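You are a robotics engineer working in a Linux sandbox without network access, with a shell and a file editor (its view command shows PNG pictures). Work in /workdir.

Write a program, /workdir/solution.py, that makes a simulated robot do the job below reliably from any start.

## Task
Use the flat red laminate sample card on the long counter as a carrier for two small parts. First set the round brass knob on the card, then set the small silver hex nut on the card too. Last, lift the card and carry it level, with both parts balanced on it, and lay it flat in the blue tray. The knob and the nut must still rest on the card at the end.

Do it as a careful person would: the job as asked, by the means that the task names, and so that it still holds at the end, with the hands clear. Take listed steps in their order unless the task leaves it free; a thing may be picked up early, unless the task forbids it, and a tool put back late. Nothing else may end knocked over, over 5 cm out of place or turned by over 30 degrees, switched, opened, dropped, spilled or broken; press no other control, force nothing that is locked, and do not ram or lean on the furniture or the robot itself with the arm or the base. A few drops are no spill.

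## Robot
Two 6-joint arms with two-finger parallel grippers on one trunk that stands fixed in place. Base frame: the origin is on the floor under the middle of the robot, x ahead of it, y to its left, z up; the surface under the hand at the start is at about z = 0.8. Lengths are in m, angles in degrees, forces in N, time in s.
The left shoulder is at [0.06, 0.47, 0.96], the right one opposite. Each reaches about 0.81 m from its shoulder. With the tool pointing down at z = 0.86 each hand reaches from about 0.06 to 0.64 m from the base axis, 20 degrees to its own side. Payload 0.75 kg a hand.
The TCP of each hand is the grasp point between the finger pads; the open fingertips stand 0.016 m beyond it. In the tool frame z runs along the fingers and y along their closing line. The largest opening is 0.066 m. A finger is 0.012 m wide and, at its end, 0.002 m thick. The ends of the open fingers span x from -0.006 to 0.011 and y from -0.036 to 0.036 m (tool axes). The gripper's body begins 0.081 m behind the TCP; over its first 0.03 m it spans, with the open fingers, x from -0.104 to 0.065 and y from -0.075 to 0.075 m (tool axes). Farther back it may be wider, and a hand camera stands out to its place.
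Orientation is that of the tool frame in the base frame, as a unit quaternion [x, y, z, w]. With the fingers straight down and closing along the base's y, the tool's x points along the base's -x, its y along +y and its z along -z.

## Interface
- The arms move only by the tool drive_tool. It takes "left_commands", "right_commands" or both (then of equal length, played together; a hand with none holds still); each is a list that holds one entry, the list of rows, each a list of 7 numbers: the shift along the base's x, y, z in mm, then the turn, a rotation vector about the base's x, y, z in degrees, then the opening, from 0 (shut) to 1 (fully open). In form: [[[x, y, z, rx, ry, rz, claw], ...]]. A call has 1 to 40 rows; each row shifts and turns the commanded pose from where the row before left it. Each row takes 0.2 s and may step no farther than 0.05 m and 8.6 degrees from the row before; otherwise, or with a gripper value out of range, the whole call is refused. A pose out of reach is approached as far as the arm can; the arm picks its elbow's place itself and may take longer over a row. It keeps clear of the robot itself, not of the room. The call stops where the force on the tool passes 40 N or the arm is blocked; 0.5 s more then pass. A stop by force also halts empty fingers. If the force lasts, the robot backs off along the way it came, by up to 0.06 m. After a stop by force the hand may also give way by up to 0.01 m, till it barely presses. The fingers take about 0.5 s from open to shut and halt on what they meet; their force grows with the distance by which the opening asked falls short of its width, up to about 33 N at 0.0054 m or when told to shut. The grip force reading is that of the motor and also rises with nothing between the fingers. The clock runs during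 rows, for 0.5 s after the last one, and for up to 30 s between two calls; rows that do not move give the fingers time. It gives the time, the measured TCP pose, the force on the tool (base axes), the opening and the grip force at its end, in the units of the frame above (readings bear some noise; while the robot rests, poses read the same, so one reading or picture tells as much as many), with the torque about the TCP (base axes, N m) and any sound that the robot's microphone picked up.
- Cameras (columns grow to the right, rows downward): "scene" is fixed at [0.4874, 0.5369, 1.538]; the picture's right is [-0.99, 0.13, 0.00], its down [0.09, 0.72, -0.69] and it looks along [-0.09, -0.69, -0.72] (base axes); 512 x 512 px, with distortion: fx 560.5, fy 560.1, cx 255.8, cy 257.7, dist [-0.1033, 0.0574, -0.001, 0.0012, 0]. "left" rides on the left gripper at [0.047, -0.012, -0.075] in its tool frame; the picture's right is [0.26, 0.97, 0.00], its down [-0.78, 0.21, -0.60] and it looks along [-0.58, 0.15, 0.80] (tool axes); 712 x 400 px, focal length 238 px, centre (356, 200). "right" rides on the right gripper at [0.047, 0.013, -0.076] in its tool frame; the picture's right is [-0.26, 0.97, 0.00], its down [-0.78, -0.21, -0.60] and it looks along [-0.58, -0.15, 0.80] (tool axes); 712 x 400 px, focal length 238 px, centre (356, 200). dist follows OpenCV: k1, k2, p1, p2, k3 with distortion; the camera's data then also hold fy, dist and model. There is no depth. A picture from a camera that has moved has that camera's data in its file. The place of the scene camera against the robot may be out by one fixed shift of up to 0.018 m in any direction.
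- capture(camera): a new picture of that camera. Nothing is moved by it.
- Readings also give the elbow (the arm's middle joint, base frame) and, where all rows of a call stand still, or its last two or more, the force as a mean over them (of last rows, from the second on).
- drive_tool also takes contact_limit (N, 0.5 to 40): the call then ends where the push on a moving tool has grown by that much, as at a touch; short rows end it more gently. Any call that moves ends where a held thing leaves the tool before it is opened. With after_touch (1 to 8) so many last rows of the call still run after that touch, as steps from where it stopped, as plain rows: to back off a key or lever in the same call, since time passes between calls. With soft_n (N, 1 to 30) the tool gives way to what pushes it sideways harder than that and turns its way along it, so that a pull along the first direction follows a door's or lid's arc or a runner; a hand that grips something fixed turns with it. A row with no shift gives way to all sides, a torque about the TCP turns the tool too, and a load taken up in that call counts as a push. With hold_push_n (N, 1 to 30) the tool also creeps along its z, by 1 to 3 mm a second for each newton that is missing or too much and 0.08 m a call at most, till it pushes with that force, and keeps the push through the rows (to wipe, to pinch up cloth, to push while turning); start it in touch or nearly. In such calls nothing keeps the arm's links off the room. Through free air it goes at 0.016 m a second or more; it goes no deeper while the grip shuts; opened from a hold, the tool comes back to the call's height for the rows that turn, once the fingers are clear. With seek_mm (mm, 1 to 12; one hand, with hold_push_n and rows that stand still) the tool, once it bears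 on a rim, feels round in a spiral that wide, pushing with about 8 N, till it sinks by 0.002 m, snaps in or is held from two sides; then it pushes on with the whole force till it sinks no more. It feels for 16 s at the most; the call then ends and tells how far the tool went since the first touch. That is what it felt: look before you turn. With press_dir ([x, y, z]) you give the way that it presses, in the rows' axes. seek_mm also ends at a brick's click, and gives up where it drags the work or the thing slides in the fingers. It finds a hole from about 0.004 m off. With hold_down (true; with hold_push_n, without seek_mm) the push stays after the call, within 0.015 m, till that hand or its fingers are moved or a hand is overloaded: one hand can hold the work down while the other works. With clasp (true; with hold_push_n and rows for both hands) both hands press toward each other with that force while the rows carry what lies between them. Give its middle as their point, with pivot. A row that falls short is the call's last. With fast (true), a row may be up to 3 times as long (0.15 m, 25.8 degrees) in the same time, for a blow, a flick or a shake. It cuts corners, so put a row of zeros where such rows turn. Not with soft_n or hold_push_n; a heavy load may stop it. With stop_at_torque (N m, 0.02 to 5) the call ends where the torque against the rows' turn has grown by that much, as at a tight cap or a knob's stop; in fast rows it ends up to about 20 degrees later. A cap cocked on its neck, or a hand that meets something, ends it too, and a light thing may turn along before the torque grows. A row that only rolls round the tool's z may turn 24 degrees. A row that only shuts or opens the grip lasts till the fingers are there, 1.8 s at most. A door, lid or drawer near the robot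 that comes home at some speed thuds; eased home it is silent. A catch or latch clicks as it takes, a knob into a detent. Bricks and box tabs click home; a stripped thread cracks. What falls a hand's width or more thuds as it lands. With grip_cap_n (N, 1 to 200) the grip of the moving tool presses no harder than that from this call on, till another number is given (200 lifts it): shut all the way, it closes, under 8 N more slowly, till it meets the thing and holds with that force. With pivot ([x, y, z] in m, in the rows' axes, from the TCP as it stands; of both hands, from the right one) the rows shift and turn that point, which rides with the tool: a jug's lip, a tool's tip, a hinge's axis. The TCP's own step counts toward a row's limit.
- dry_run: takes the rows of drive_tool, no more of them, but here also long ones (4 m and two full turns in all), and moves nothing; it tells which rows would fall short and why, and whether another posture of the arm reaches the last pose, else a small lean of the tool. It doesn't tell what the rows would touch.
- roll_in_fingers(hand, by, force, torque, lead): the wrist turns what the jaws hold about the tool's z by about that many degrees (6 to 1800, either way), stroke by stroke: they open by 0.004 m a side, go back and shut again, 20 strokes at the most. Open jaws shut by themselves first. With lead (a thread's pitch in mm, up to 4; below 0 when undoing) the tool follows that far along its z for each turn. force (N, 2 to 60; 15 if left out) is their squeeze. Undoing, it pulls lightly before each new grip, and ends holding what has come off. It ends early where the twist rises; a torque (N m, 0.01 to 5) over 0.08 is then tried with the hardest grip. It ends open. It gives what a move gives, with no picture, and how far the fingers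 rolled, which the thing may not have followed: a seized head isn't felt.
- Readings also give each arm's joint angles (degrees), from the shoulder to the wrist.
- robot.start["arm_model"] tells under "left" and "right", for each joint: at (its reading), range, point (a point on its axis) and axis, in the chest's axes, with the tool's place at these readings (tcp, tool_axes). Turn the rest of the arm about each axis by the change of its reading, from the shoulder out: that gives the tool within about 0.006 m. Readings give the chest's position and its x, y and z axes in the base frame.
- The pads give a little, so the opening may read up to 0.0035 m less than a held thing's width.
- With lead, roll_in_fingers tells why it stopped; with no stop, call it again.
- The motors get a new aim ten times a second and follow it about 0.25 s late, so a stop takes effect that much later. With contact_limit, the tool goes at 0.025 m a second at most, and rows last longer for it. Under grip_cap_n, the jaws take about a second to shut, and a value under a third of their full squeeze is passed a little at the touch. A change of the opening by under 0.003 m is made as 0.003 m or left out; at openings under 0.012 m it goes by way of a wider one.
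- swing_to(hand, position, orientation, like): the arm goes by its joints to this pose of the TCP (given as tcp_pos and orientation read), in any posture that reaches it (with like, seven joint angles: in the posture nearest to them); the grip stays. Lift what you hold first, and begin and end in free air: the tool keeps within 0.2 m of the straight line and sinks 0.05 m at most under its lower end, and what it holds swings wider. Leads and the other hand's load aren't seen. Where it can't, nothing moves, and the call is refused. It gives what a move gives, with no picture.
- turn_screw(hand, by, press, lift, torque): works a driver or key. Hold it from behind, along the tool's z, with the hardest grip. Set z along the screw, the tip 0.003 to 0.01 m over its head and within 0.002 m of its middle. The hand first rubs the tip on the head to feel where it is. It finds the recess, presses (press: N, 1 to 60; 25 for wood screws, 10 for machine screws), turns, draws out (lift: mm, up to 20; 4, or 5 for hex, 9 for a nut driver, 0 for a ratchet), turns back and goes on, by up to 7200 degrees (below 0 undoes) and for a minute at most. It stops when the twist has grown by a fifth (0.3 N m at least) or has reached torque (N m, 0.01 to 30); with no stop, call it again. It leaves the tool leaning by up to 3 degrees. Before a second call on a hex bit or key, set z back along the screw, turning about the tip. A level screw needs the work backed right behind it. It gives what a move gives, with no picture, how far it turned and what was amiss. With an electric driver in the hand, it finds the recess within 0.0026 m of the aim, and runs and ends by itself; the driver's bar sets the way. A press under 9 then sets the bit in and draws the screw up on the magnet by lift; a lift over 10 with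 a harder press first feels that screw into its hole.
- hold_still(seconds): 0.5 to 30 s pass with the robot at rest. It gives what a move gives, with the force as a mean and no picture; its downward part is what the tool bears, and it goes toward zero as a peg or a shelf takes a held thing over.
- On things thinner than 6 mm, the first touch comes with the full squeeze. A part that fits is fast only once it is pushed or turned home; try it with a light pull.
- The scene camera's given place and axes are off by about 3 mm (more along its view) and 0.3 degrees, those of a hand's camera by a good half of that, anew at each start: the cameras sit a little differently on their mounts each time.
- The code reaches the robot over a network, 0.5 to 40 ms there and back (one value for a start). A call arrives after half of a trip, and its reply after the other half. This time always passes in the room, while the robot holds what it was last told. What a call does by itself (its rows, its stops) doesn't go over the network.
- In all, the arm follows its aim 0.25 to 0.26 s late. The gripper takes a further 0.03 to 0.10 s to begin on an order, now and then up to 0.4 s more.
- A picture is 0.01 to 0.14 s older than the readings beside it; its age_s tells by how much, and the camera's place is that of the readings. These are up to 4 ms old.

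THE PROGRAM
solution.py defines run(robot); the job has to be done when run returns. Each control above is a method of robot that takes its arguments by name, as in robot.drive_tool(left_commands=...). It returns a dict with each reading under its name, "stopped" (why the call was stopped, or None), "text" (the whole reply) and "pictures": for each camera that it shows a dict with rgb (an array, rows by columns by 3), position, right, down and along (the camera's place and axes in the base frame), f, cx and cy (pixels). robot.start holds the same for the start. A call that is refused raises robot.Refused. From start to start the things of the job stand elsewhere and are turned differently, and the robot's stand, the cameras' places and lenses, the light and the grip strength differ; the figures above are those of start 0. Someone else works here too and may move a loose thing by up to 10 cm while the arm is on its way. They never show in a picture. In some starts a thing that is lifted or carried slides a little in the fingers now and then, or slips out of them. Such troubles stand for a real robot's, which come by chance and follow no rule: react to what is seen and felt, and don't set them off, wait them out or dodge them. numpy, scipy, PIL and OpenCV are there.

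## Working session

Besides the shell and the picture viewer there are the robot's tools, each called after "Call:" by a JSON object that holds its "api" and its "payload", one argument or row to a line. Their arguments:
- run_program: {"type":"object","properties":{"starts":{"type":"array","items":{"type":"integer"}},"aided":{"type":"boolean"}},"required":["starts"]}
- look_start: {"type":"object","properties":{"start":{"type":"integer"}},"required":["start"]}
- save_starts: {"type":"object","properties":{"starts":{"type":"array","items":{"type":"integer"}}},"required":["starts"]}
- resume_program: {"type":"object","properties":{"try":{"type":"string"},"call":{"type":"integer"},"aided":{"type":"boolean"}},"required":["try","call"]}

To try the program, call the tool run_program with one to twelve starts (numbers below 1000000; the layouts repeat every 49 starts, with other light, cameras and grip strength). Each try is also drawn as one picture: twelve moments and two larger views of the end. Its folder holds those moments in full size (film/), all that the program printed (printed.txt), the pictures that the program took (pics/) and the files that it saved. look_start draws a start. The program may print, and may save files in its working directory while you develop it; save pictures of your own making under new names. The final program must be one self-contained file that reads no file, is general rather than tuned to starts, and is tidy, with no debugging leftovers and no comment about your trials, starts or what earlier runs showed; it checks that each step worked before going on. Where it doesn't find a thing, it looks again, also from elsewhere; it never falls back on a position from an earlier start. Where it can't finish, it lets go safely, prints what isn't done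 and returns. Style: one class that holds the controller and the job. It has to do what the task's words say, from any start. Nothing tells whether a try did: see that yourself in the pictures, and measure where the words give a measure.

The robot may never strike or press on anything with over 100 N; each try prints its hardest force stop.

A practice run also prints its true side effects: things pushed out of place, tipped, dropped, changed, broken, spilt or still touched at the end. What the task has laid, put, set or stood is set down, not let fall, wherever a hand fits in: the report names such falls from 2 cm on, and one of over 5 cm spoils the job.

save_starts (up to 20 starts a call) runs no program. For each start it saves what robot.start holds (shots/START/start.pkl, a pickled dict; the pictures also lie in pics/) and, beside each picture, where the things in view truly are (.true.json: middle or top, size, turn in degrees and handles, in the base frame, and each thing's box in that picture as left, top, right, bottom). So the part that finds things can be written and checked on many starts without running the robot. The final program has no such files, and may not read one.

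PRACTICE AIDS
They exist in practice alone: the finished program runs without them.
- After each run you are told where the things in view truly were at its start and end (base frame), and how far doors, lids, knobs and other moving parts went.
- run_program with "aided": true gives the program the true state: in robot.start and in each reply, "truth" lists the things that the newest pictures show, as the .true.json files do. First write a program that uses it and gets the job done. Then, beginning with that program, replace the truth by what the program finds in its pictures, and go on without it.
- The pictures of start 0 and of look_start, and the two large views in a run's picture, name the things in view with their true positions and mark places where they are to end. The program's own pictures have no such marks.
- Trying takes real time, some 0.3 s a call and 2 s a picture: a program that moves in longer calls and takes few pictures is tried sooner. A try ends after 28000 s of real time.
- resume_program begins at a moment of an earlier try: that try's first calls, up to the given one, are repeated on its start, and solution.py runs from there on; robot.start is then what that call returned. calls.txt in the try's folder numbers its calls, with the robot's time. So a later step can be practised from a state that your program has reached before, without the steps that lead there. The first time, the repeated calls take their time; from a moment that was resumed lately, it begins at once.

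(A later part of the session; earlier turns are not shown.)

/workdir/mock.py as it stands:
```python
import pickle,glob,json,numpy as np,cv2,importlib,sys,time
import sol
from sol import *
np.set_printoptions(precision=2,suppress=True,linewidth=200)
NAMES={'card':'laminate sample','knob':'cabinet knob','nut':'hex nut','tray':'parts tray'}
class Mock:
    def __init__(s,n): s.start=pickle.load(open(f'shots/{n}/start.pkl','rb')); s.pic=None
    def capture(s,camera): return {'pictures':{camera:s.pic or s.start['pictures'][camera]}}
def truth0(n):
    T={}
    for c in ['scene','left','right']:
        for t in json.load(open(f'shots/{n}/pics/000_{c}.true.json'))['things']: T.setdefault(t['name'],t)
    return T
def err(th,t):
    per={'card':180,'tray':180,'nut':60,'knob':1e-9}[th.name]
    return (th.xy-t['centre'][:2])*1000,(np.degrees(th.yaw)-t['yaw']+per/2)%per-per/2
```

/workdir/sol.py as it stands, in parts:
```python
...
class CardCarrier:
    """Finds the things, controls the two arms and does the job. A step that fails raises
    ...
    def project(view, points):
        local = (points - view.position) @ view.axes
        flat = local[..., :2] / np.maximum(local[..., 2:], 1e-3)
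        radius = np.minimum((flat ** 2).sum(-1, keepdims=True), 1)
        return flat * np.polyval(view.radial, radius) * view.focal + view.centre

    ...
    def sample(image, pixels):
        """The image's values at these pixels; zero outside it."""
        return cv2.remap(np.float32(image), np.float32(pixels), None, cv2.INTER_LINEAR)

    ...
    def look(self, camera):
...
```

View /workdir/m.png

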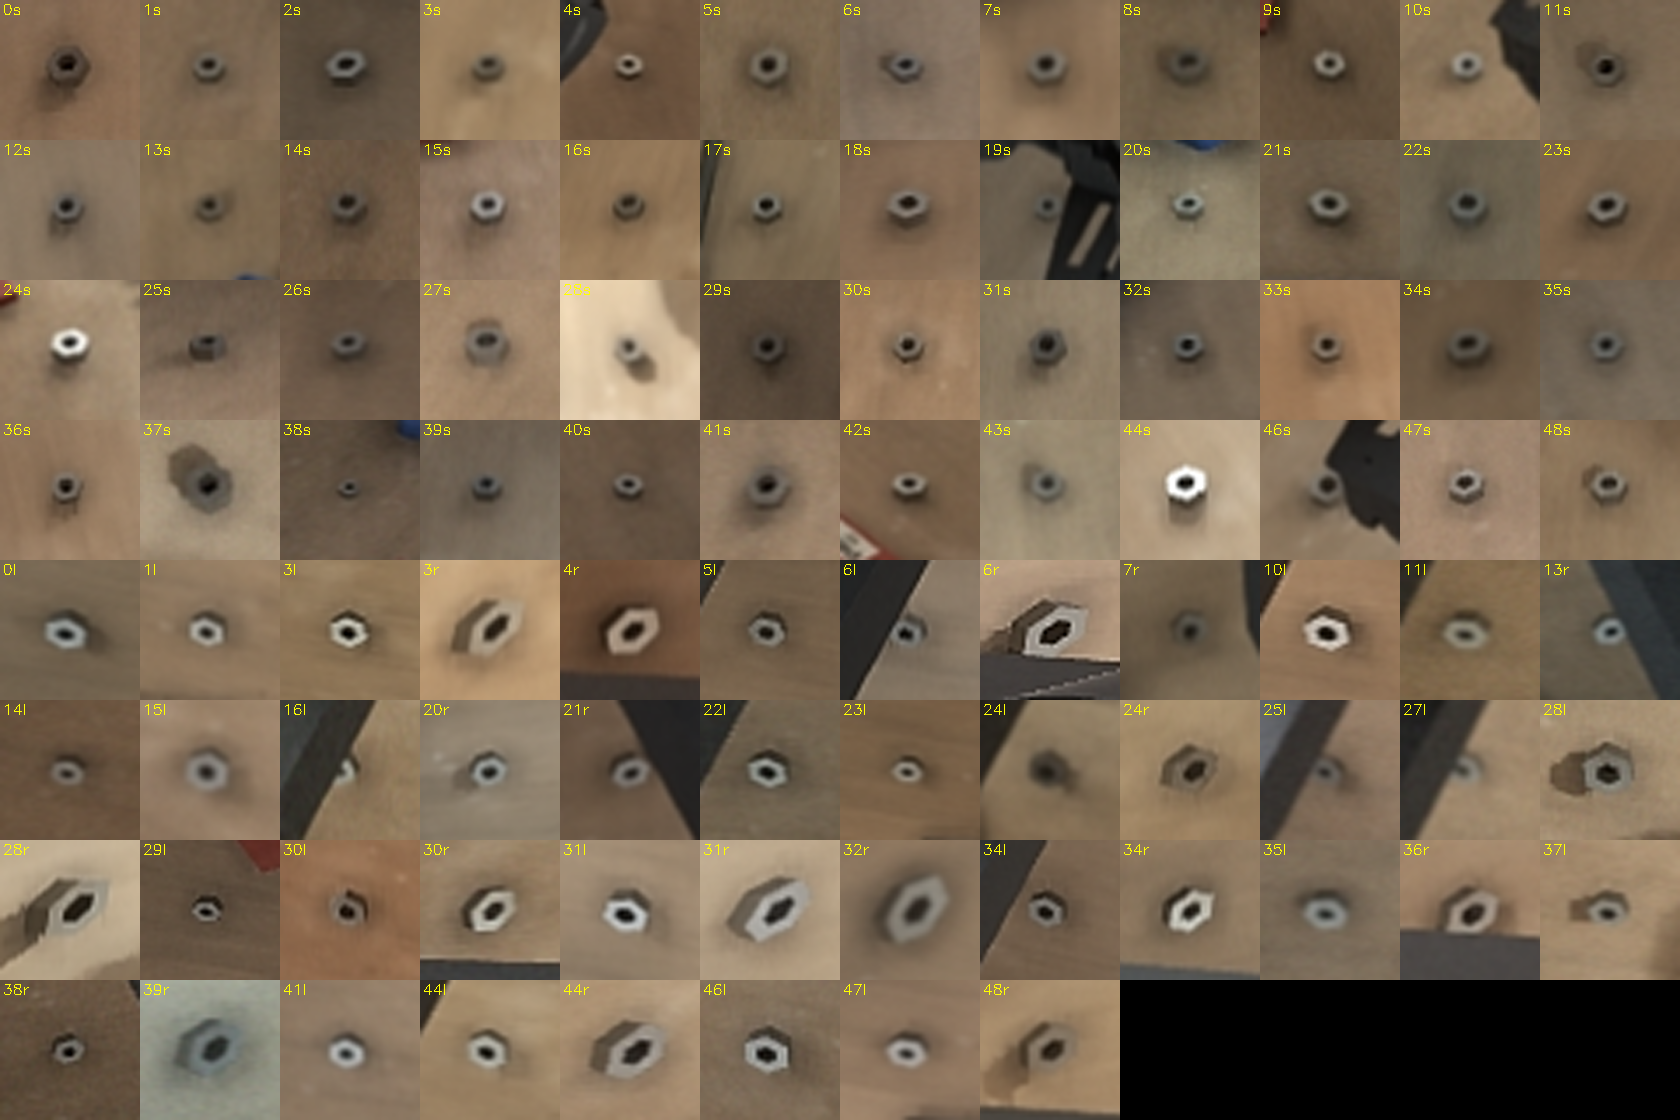

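```bash
cd /workdir; cat > t4.py <<'E'
from mock import *
from scipy.ndimage import maximum_filter
def feats(J,v):
    grid=np.stack(np.meshgrid(np.arange(.24,.8,.001),np.arange(-.5,.4,.001),.807),-1)[:,:,0]
    px=J.project(v,grid)
    lv=np.log(v.rgb+4)
    C=np.dstack([lv[...,0]-lv[...,2]-J.colours[v.cam][:2].sum(),lv[...,1],np.any([v.masks[k] for k in('counter','card','tray')],0)])
    O=cv2.GaussianBlur(J.sample(C,px),(0,0),1.0)
    def circ(r,O): return np.array([np.roll(O,(round(r*np.sin(a)),round(r*np.cos(a))),(0,1)) for a in np.arange(8)*np.pi/4])
    ring=circ(6,O); band=circ(14,cv2.GaussianBlur(O,(0,0),1.5))
    depth=ring[...,1].min(0)-O[...,1]
    ins=J.sample(np.ones(v.rgb.shape[:2]),px)>.99; ins=cv2.erode(np.uint8(ins),np.ones((15,15)))>0
    pk=np.argwhere((depth==maximum_filter(depth,9))&(depth>.02)&ins)
    out=[]
    for i,j in pk:
        r=ring[:,i,j];b=band[:,i,j]
        out.append([*grid[i,j,:2],depth[i,j],r[:,1].std(),r[:,0].mean(),np.median(b[:,0])-r[:,0].mean(),np.sort(b[:,0])[1]-r[:,0].mean(),b[:,2].mean(),r[:,1].mean()-np.median(b[:,1]),r[:,1].mean()])
    return np.array(out).reshape(-1,10)
D=[]
def add(J,cam,t,tag,tol):
    v=J.look(cam); v.cam=cam; F=feats(J,v)
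    d=np.linalg.norm(F[:,:2]-t,axis=1) if t is not None else np.ones(len(F))
    y=np.zeros(len(F),bool)
    if (d<tol).any(): y[np.argmax((d<tol)*(F[:,2]+2*np.clip(F[:,5],0,.2)))]=True
    D.append((tag,F,y))
for n in range(49):
    m=Mock(n); J=CardCarrier(m)
    for cam in ['scene','left','right']:
        t=[t for t in json.load(open(f'shots/{n}/pics/000_{cam}.true.json'))['things'] if t['name']=='hex nut' and 'box' in t]
        if t: add(J,cam,t[0]['centre'][:2],f'{n}{cam[0]}',.04 if cam=='scene' else .07)
for d in sorted(glob.glob('runs/006_*')):
    n=int(d.split('start')[1]); m=Mock(n); J=CardCarrier(m)
    for tag,r in pickle.load(open(d+'/log.pkl','rb')):
        if tag.startswith('cap') and (tag.endswith('nut') or tag.endswith('nut low') or 'parked' in tag):
            cam=tag.split()[1]; m.pic=r['pictures'][cam]; J.reading=r['_state']
            if cam!='scene': J.arms[cam].joints=np.radians(np.delete(r['_state'][cam+'_joint angles'],2))
            add(J,cam,r['_truth']['hex nut']['centre'][:2],f'{n} {tag[4:]}',.04)
pickle.dump(D,open('nutf.pkl','wb'))
print('depth ringsd Wring dWmed dW2 bare dL L')
for tag,F,y in D: print(tag,len(F),F[y][:,2:].ravel())
E
python3 t4.py
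```

```text
depth ringsd Wring dWmed dW2 bare dL L
0s 510 [ 1.52  0.08 -0.12  0.14  0.13  1.   -0.34  4.23]
0l 195 [ 1.38  0.02 -0.31  0.33  0.33  0.99  0.44  4.97]
1s 517 [ 1.23  0.03 -0.2   0.2   0.19  1.   -0.01  4.59]
1l 223 [ 1.36  0.04 -0.29  0.29  0.27  0.97  0.36  5.04]
2s 320 [ 1.29  0.05 -0.25  0.27  0.26  0.99  0.33  4.61]
3s 193 [ 0.77  0.06 -0.17  0.16  0.13  1.   -0.24  4.58]
3l 458 [ 2.47  0.03 -0.32  0.34  0.31  0.99  0.43  5.12]
3r 120 [ 1.3   0.03 -0.19  0.2   0.17  1.    0.09  5.03]
4s 370 [ 1.19  0.07 -0.25  0.25  0.23  0.99  0.36  4.79]
4r 278 [ 1.66  0.05 -0.3   0.32  0.3   0.99  0.63  4.92]
5s 540 [ 1.3   0.03 -0.19  0.19  0.18  1.    0.08  4.62]
5l 383 [ 1.24  0.06 -0.29  0.29  0.27  0.99  0.24  4.72]
6s 294 [ 1.    0.02 -0.2   0.18  0.17  0.99  0.02  4.57]
6l 424 [ 1.55  0.07 -0.21  0.17  0.01  0.74  0.21  4.67]
6r 295 [ 1.32  0.04 -0.2   0.2  -0.03  0.74  0.37  4.96]
7s 218 [ 1.14  0.06 -0.23  0.24  0.24  1.   -0.04  4.64]
7r 280 [ 0.76  0.06 -0.13  0.16  0.14  1.   -0.1   4.37]
8s 569 [ 0.65  0.04 -0.19  0.17  0.15  0.99 -0.06  4.35]
9s 471 [ 1.11  0.04 -0.29  0.29  0.27  0.98  0.52  4.8 ]
10s 624 [ 0.89  0.06 -0.27  0.26  0.26  0.98  0.14  4.91]
10l 412 [ 2.06  0.03 -0.33  0.35  0.34  0.99  0.49  5.17]
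11s 469 [ 1.97  0.08 -0.11  0.11  0.1   1.   -0.2   4.34]
11l 841 [ 0.81  0.02 -0.3   0.29  0.28  0.98  0.33  4.88]
12s 276 [ 1.03  0.04 -0.19  0.17  0.17  1.   -0.19  4.53]
13s 442 [ 0.84  0.04 -0.11  0.1   0.1   1.   -0.13  4.44]
13r 709 [ 0.92  0.07 -0.26  0.21 -0.07  0.63  0.47  4.82]
14s 603 [ 0.88  0.05 -0.2   0.2   0.17  1.   -0.06  4.39]
14l 711 [ 0.73  0.03 -0.29  0.29  0.27  0.97  0.31  4.67]
15s 380 [ 1.15  0.04 -0.29  0.25  0.23  0.98  0.21  4.95]
15l 264 [ 1.07  0.03 -0.25  0.26  0.26  1.    0.15  4.87]
16s 278 [ 0.68  0.04 -0.15  0.14  0.13  1.   -0.28  4.43]
16l 886 [ 0.16  0.16 -0.09  0.09 -0.14  0.64 -0.02  4.69]
17s 254 [ 1.61  0.06 -0.22  0.22  0.21  1.    0.01  4.64]
18s 319 [ 1.27  0.02 -0.25  0.25  0.23  0.99  0.08  4.71]
19s 286 [ 0.68  0.03 -0.17  0.16  0.1   0.89  0.05  4.46]
20s 302 [ 0.77  0.08 -0.22  0.2   0.18  0.99  0.08  4.86]
20r 353 [ 1.36  0.03 -0.2   0.2   0.19  1.    0.15  4.96]
21s 432 [ 1.13  0.06 -0.22  0.23  0.22  1.    0.25  4.71]
21r 301 [ 1.18  0.02 -0.29  0.29  0.05  0.76  0.45  4.74]
22s 311 [ 0.93  0.04 -0.19  0.18  0.17  0.99  0.05  4.54]
22l 771 [ 1.68  0.03 -0.29  0.28  0.27  0.99  0.43  4.9 ]
23s 279 [ 1.26  0.03 -0.29  0.29  0.28  0.99  0.13  4.66]
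23l 376 [ 0.94  0.02 -0.3   0.31  0.3   0.96  0.35  4.85]
24s 596 [ 2.03  0.02 -0.36  0.28  0.26  0.88  0.45  5.38]
24l 582 [ 0.6   0.05 -0.13  0.1   0.06  1.   -0.51  4.18]
24r 334 [ 0.88  0.05 -0.12  0.1   0.08  1.   -0.23  4.58]
25s 462 [ 0.86  0.12 -0.12  0.13  0.11  0.96 -0.31  4.29]
25l 352 [ 0.38  0.06 -0.15  0.17 -0.    0.78  0.04  4.5 ]
26s 196 [ 0.8   0.04 -0.23  0.22  0.21  0.97  0.09  4.48]
27s 298 [ 0.62  0.04 -0.2   0.18  0.16  0.98 -0.2   4.66]
27l 652 [ 0.09  0.26 -0.25  0.06  0.04  0.04 -0.4   3.62]
28s 274 [ 0.77  0.05 -0.1   0.07  0.06  1.   -0.2   5.04]
28l 716 [ 1.38  0.06 -0.21  0.2   0.2   1.   -0.15  4.73]
28r 143 [ 1.4   0.06 -0.15  0.11  0.1   1.   -0.14  4.99]
29s 330 [ 1.03  0.02 -0.17  0.17  0.16  1.   -0.06  4.18]
29l 567 [ 1.73  0.03 -0.24  0.26  0.25  1.    0.27  4.63]
30s 305 [ 1.12  0.05 -0.18  0.16  0.14  1.   -0.13  4.64]
30l 512 [ 1.35  0.06 -0.27  0.28  0.27  0.99 -0.02  4.62]
30r 733 [ 1.31  0.05 -0.24  0.26  0.24  1.    0.34  5.09]
31s 404 [ 1.1   0.05 -0.16  0.14  0.14  1.   -0.41  4.37]
31l 346 [ 2.04  0.04 -0.26  0.28  0.27  1.    0.29  5.15]
31r 90 [ 1.25  0.02 -0.21  0.23  0.22  1.    0.08  5.09]
32s 378 [ 1.22  0.05 -0.17  0.24  0.23  1.    0.03  4.53]
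32r 80 [ 1.02  0.03 -0.18  0.23  0.22  1.    0.15  4.86]
33s 399 [ 1.12  0.03 -0.19  0.22  0.21  1.   -0.01  4.67]
34s 159 [ 1.03  0.04 -0.23  0.24  0.23  1.   -0.01  4.43]
34l 340 [ 1.39  0.02 -0.22  0.26  0.19  0.98  0.26  4.68]
34r 185 [ 1.62  0.03 -0.24  0.28  0.27  1.    0.51  5.19]
35s 323 [ 1.14  0.02 -0.16  0.18  0.17  1.    0.03  4.57]
35l 405 [ 0.76  0.04 -0.25  0.27  0.22  0.94  0.29  4.9 ]
36s 338 [ 1.39  0.04 -0.21  0.2   0.18  1.   -0.14  4.57]
36r 334 [ 1.29  0.05 -0.21  0.19 -0.1   0.68  0.3   4.9 ]
37s 402 [ 1.5   0.08 -0.12  0.11  0.1   1.   -0.48  4.44]
37l 574 [ 1.02  0.04 -0.19  0.2   0.2   1.   -0.02  4.88]
38s 608 [ 0.83  0.08 -0.17  0.16  0.15  1.   -0.02  4.34]
38r 1271 [ 1.88  0.02 -0.26  0.29  0.27  0.99  0.34  4.61]
39s 303 [ 0.96  0.05 -0.22  0.18  0.18  0.99 -0.15  4.44]
39r 621 [ 0.88  0.03 -0.11  0.12  0.11  1.   -0.16  4.77]
40s 723 [ 2.    0.07 -0.24  0.24  0.22  0.98  0.23  4.64]
41s 570 [ 1.5   0.08 -0.18  0.16  0.15  1.   -0.22  4.54]
41l 310 [ 1.28  0.02 -0.3   0.29  0.28  0.96  0.43  5.13]
42s 441 [ 1.9   0.07 -0.27  0.27  0.26  0.98  0.27  4.83]
43s 468 [ 0.78  0.03 -0.19  0.16  0.14  0.99 -0.08  4.73]
44s 269 [ 2.02  0.03 -0.31  0.28  0.28  0.99  0.38  5.46]
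44l 285 [ 1.77  0.01 -0.29  0.31  0.28  1.    0.26  5.09]
44r 262 [ 1.35  0.01 -0.23  0.24  0.21  1.    0.06  4.97]
46s 357 [ 0.82  0.13 -0.18  0.13 -0.09  0.67  0.03  4.56]
46l 710 [ 1.74  0.02 -0.3   0.3   0.28  0.99  0.36  5.  ]
47s 291 [ 1.08  0.04 -0.19  0.19  0.17  1.    0.01  4.87]
47l 164 [ 0.89  0.03 -0.28  0.29  0.28  0.98  0.34  5.05]
48s 399 [ 1.06  0.04 -0.23  0.21  0.2   0.99  0.12  4.76]
48r 175 [ 1.04  0.03 -0.15  0.15  0.14  1.   -0.15  4.74]
12 scene parked 249 [ 1.03  0.05 -0.19  0.18  0.17  1.   -0.15  4.53]
12 right hex nut 80 [ 1.5   0.02 -0.31  0.33  0.32  1.    0.43  5.  ]
12 right hex nut low 62 [ 1.54  0.01 -0.31  0.32  0.3   1.    0.51  4.97]
13 scene parked 412 [ 0.87  0.03 -0.11  0.11  0.09  1.   -0.14  4.43]
13 right hex nut 421 [ 1.95  0.08 -0.22  0.28  0.26  1.    0.09  4.44]
13 right hex nut low 368 [ 1.47  0.04 -0.29  0.33  0.28  0.98  0.61  4.87]
19 scene parked 214 [ 0.68  0.03 -0.17  0.17  0.16  1.   -0.01  4.44]
19 right hex nut 113 [ 2.5   0.05 -0.17  0.19  0.18  1.   -0.09  4.49]
19 right hex nut low 177 [ 2.37  0.07 -0.19  0.19  0.17  0.87 -0.01  4.45]
2 scene parked 287 [ 1.28  0.04 -0.25  0.27  0.26  0.98  0.28  4.59]
2 right hex nut 127 [ 1.34  0.02 -0.12  0.32  0.31  1.    0.44  4.9 ]
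2 right hex nut low 84 [ 1.37  0.02 -0.13  0.31  0.3   1.    0.55  5.02]
25 scene parked 449 [ 0.8   0.12 -0.11  0.13  0.11  0.95 -0.29  4.3 ]
25 left hex nut 340 [ 1.38  0.05 -0.17  0.23  0.23  1.   -0.08  4.43]
25 left hex nut low 153 [ 1.28  0.02 -0.19  0.26  0.25  1.    0.14  4.68]
28 scene parked 199 [ 0.82  0.03 -0.1   0.08  0.07  1.   -0.18  5.03]
28 left hex nut 569 [ 2.52  0.04 -0.13  0.11  0.11  1.   -0.52  4.48]
28 left hex nut low 491 []
3 scene parked 169 [ 0.8   0.05 -0.19  0.17  0.14  1.   -0.21  4.67]
3 right hex nut 124 [ 2.04  0.05 -0.24  0.25  0.22  1.    0.1   5.02]
3 right hex nut low 108 [ 2.08  0.1  -0.3   0.3   0.28  1.    0.28  5.14]
35 scene parked 280 [ 1.11  0.02 -0.16  0.18  0.16  1.    0.04  4.57]
35 left hex nut 270 [ 1.14  0.04 -0.27  0.29  0.25  0.99  0.34  4.84]
35 left hex nut low 219 [ 1.19  0.06 -0.27  0.26  0.22  0.96  0.45  4.92]
42 scene parked 380 [ 1.85  0.07 -0.26  0.26  0.25  0.98  0.26  4.8 ]
42 right hex nut 134 [ 2.84  0.04 -0.16  0.19  0.18  1.   -0.12  4.62]
42 right hex nut low 166 [ 2.44  0.08 -0.24  0.26  0.25  1.    0.11  4.74]
44 scene parked 271 [ 1.73  0.01 -0.31  0.26  0.26  0.98  0.35  5.49]
44 left hex nut 119 [ 1.99  0.05 -0.22  0.22  0.2   1.   -0.13  4.9 ]
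44 left hex nut low 138 [ 1.79  0.01 -0.3   0.31  0.3   1.    0.27  5.23]
6 scene parked 312 [ 1.06  0.02 -0.2   0.18  0.17  0.99  0.04  4.59]
6 right hex nut 285 [ 2.58  0.08 -0.19  0.19  0.18  1.   -0.16  4.73]
6 right hex nut low 343 [ 1.74  0.19 -0.17  0.17  0.15  1.   -0.09  4.64]
9 scene parked 399 [ 1.14  0.04 -0.3   0.29  0.27  0.98  0.5   4.77]
9 right hex nut 596 [ 2.21  0.04 -0.27  0.32  0.32  1.    0.39  4.68]
9 right hex nut low 476 [ 1.34  0.09 -0.24  0.27  0.26  1.    0.31  4.78]
```

```bash
cd /workdir; cat > t5.py <<'E'
import pickle,numpy as np
np.set_printoptions(precision=2,suppress=True,linewidth=200)
D=pickle.load(open('nutf.pkl','rb'))
def sc(F):
    d,sd,W,dW,dW2,bare,dL,L=F[:,2:].T
    return np.minimum(d/.8,1)+np.clip(dW/.12,-1,1)*.5+bare*.5-3*np.maximum(sd-.08,0)-2*np.maximum(-dL-.6,0)-2*np.maximum(np.abs(W+.2)-.2,0)
R=[]
for tag,F,y in D:
    s=sc(F); k=np.argmax(np.where(y,-9,s)); R.append((s[k],s[y].max() if y.any() else np.nan,tag,F[k]))
for r in sorted(R,key=lambda r:-r[0])[:22]: print('%.2f %.2f'%r[:2],r[2],r[3])
print(sorted([(round(r[1],2),r[2]) for r in R if r[1]==r[1]])[:15])
E
python3 t5.py
```

```text
1.71 1.99 4s [ 0.33  0.    0.78  0.1  -0.24  0.34  0.09  0.6   0.59  4.98]
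1.59 2.00 22s [ 0.25  0.21  0.87  0.1  -0.35  0.31  0.07  0.32  0.02  3.78]
1.46 2.00 48s [ 0.25  0.24  0.76  0.09 -0.32  0.13 -0.    0.05 -0.17  3.69]
1.42 1.85 16s [ 0.3  -0.1   0.57  0.11 -0.3   0.33  0.08  0.57  0.46  5.26]
1.39 2.00 32s [ 0.45  0.    0.48  0.09 -0.14  0.48  0.11  0.66  0.8   5.09]
1.38 1.98 9 right hex nut low [ 0.53  0.01  0.43  0.06 -0.24  0.53  0.05  0.68  0.73  5.15]
1.37 2.00 9 right hex nut [ 0.52  0.01  0.46  0.09 -0.21  0.61  0.03  0.68  0.82  4.98]
1.36 2.00 1s [ 0.51 -0.02  0.77  0.24 -0.19  0.57  0.11  0.74  0.73  4.91]
1.34 2.00 20r [ 0.38  0.06  0.49  0.11 -0.22  0.35  0.05  0.64  0.57  5.31]
1.31 1.98 23l [ 0.46  0.1   0.4   0.06 -0.27  0.38  0.25  0.62  0.61  5.11]
1.27 2.00 29l [ 0.24  0.37  0.45  0.14 -0.07  0.11 -0.    0.84  0.12  4.67]
1.27 1.88 21r [ 0.37 -0.    0.34  0.08 -0.25  0.63  0.18  0.69  0.97  5.02]
1.26 2.00 30l [ 0.36 -0.06  0.49  0.14 -0.19  0.66  0.17  0.68  0.99  5.05]
1.23 2.00 2 right hex nut [ 0.59  0.03  0.24  0.09 -0.08  0.3   0.02  0.91  0.9   5.08]
1.23 2.00 0s [ 0.3   0.26  0.89  0.04 -0.34  0.03 -0.01  0.24  0.07  3.81]
1.22 2.00 18s [ 0.46  0.07  0.36  0.1  -0.26  0.49  0.07  0.64  0.63  5.2 ]
1.22 2.00 46l [ 0.37 -0.03  0.34  0.1  -0.25  0.68  0.21  0.73  0.99  5.17]
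1.21 1.80 19s [ 0.28 -0.12  0.4   0.11 -0.19  0.4   0.07  0.62  0.64  4.97]
1.21 1.87 6l [ 0.32 -0.07  0.34  0.1  -0.27  0.67  0.11  0.69  0.85  5.22]
1.20 1.99 35 left hex nut [ 0.58 -0.08  0.32  0.05 -0.21  0.31 -0.    0.61  0.96  5.03]
1.18 2.00 41s [ 0.25  0.13  0.54  0.14 -0.24  0.23 -0.06  0.37 -0.31  3.6 ]
1.18 2.00 17s [ 0.43 -0.09  0.51  0.17 -0.24  0.6   0.01  0.63  0.74  5.11]
[(np.float64(-0.17), '27l'), (np.float64(0.65), '16l'), (np.float64(1.36), '25l'), (np.float64(1.65), '24l'), (np.float64(1.68), '6 right hex nut low'), (np.float64(1.69), '46s'), (np.float64(1.76), '27s'), (np.float64(1.76), '28s'), (np.float64(1.8), '19s'), (np.float64(1.81), '8s'), (np.float64(1.82), '13r'), (np.float64(1.83), '28 scene parked'), (np.float64(1.84), '36r'), (np.float64(1.85), '16s'), (np.float64(1.85), '19 scene parked')]
```

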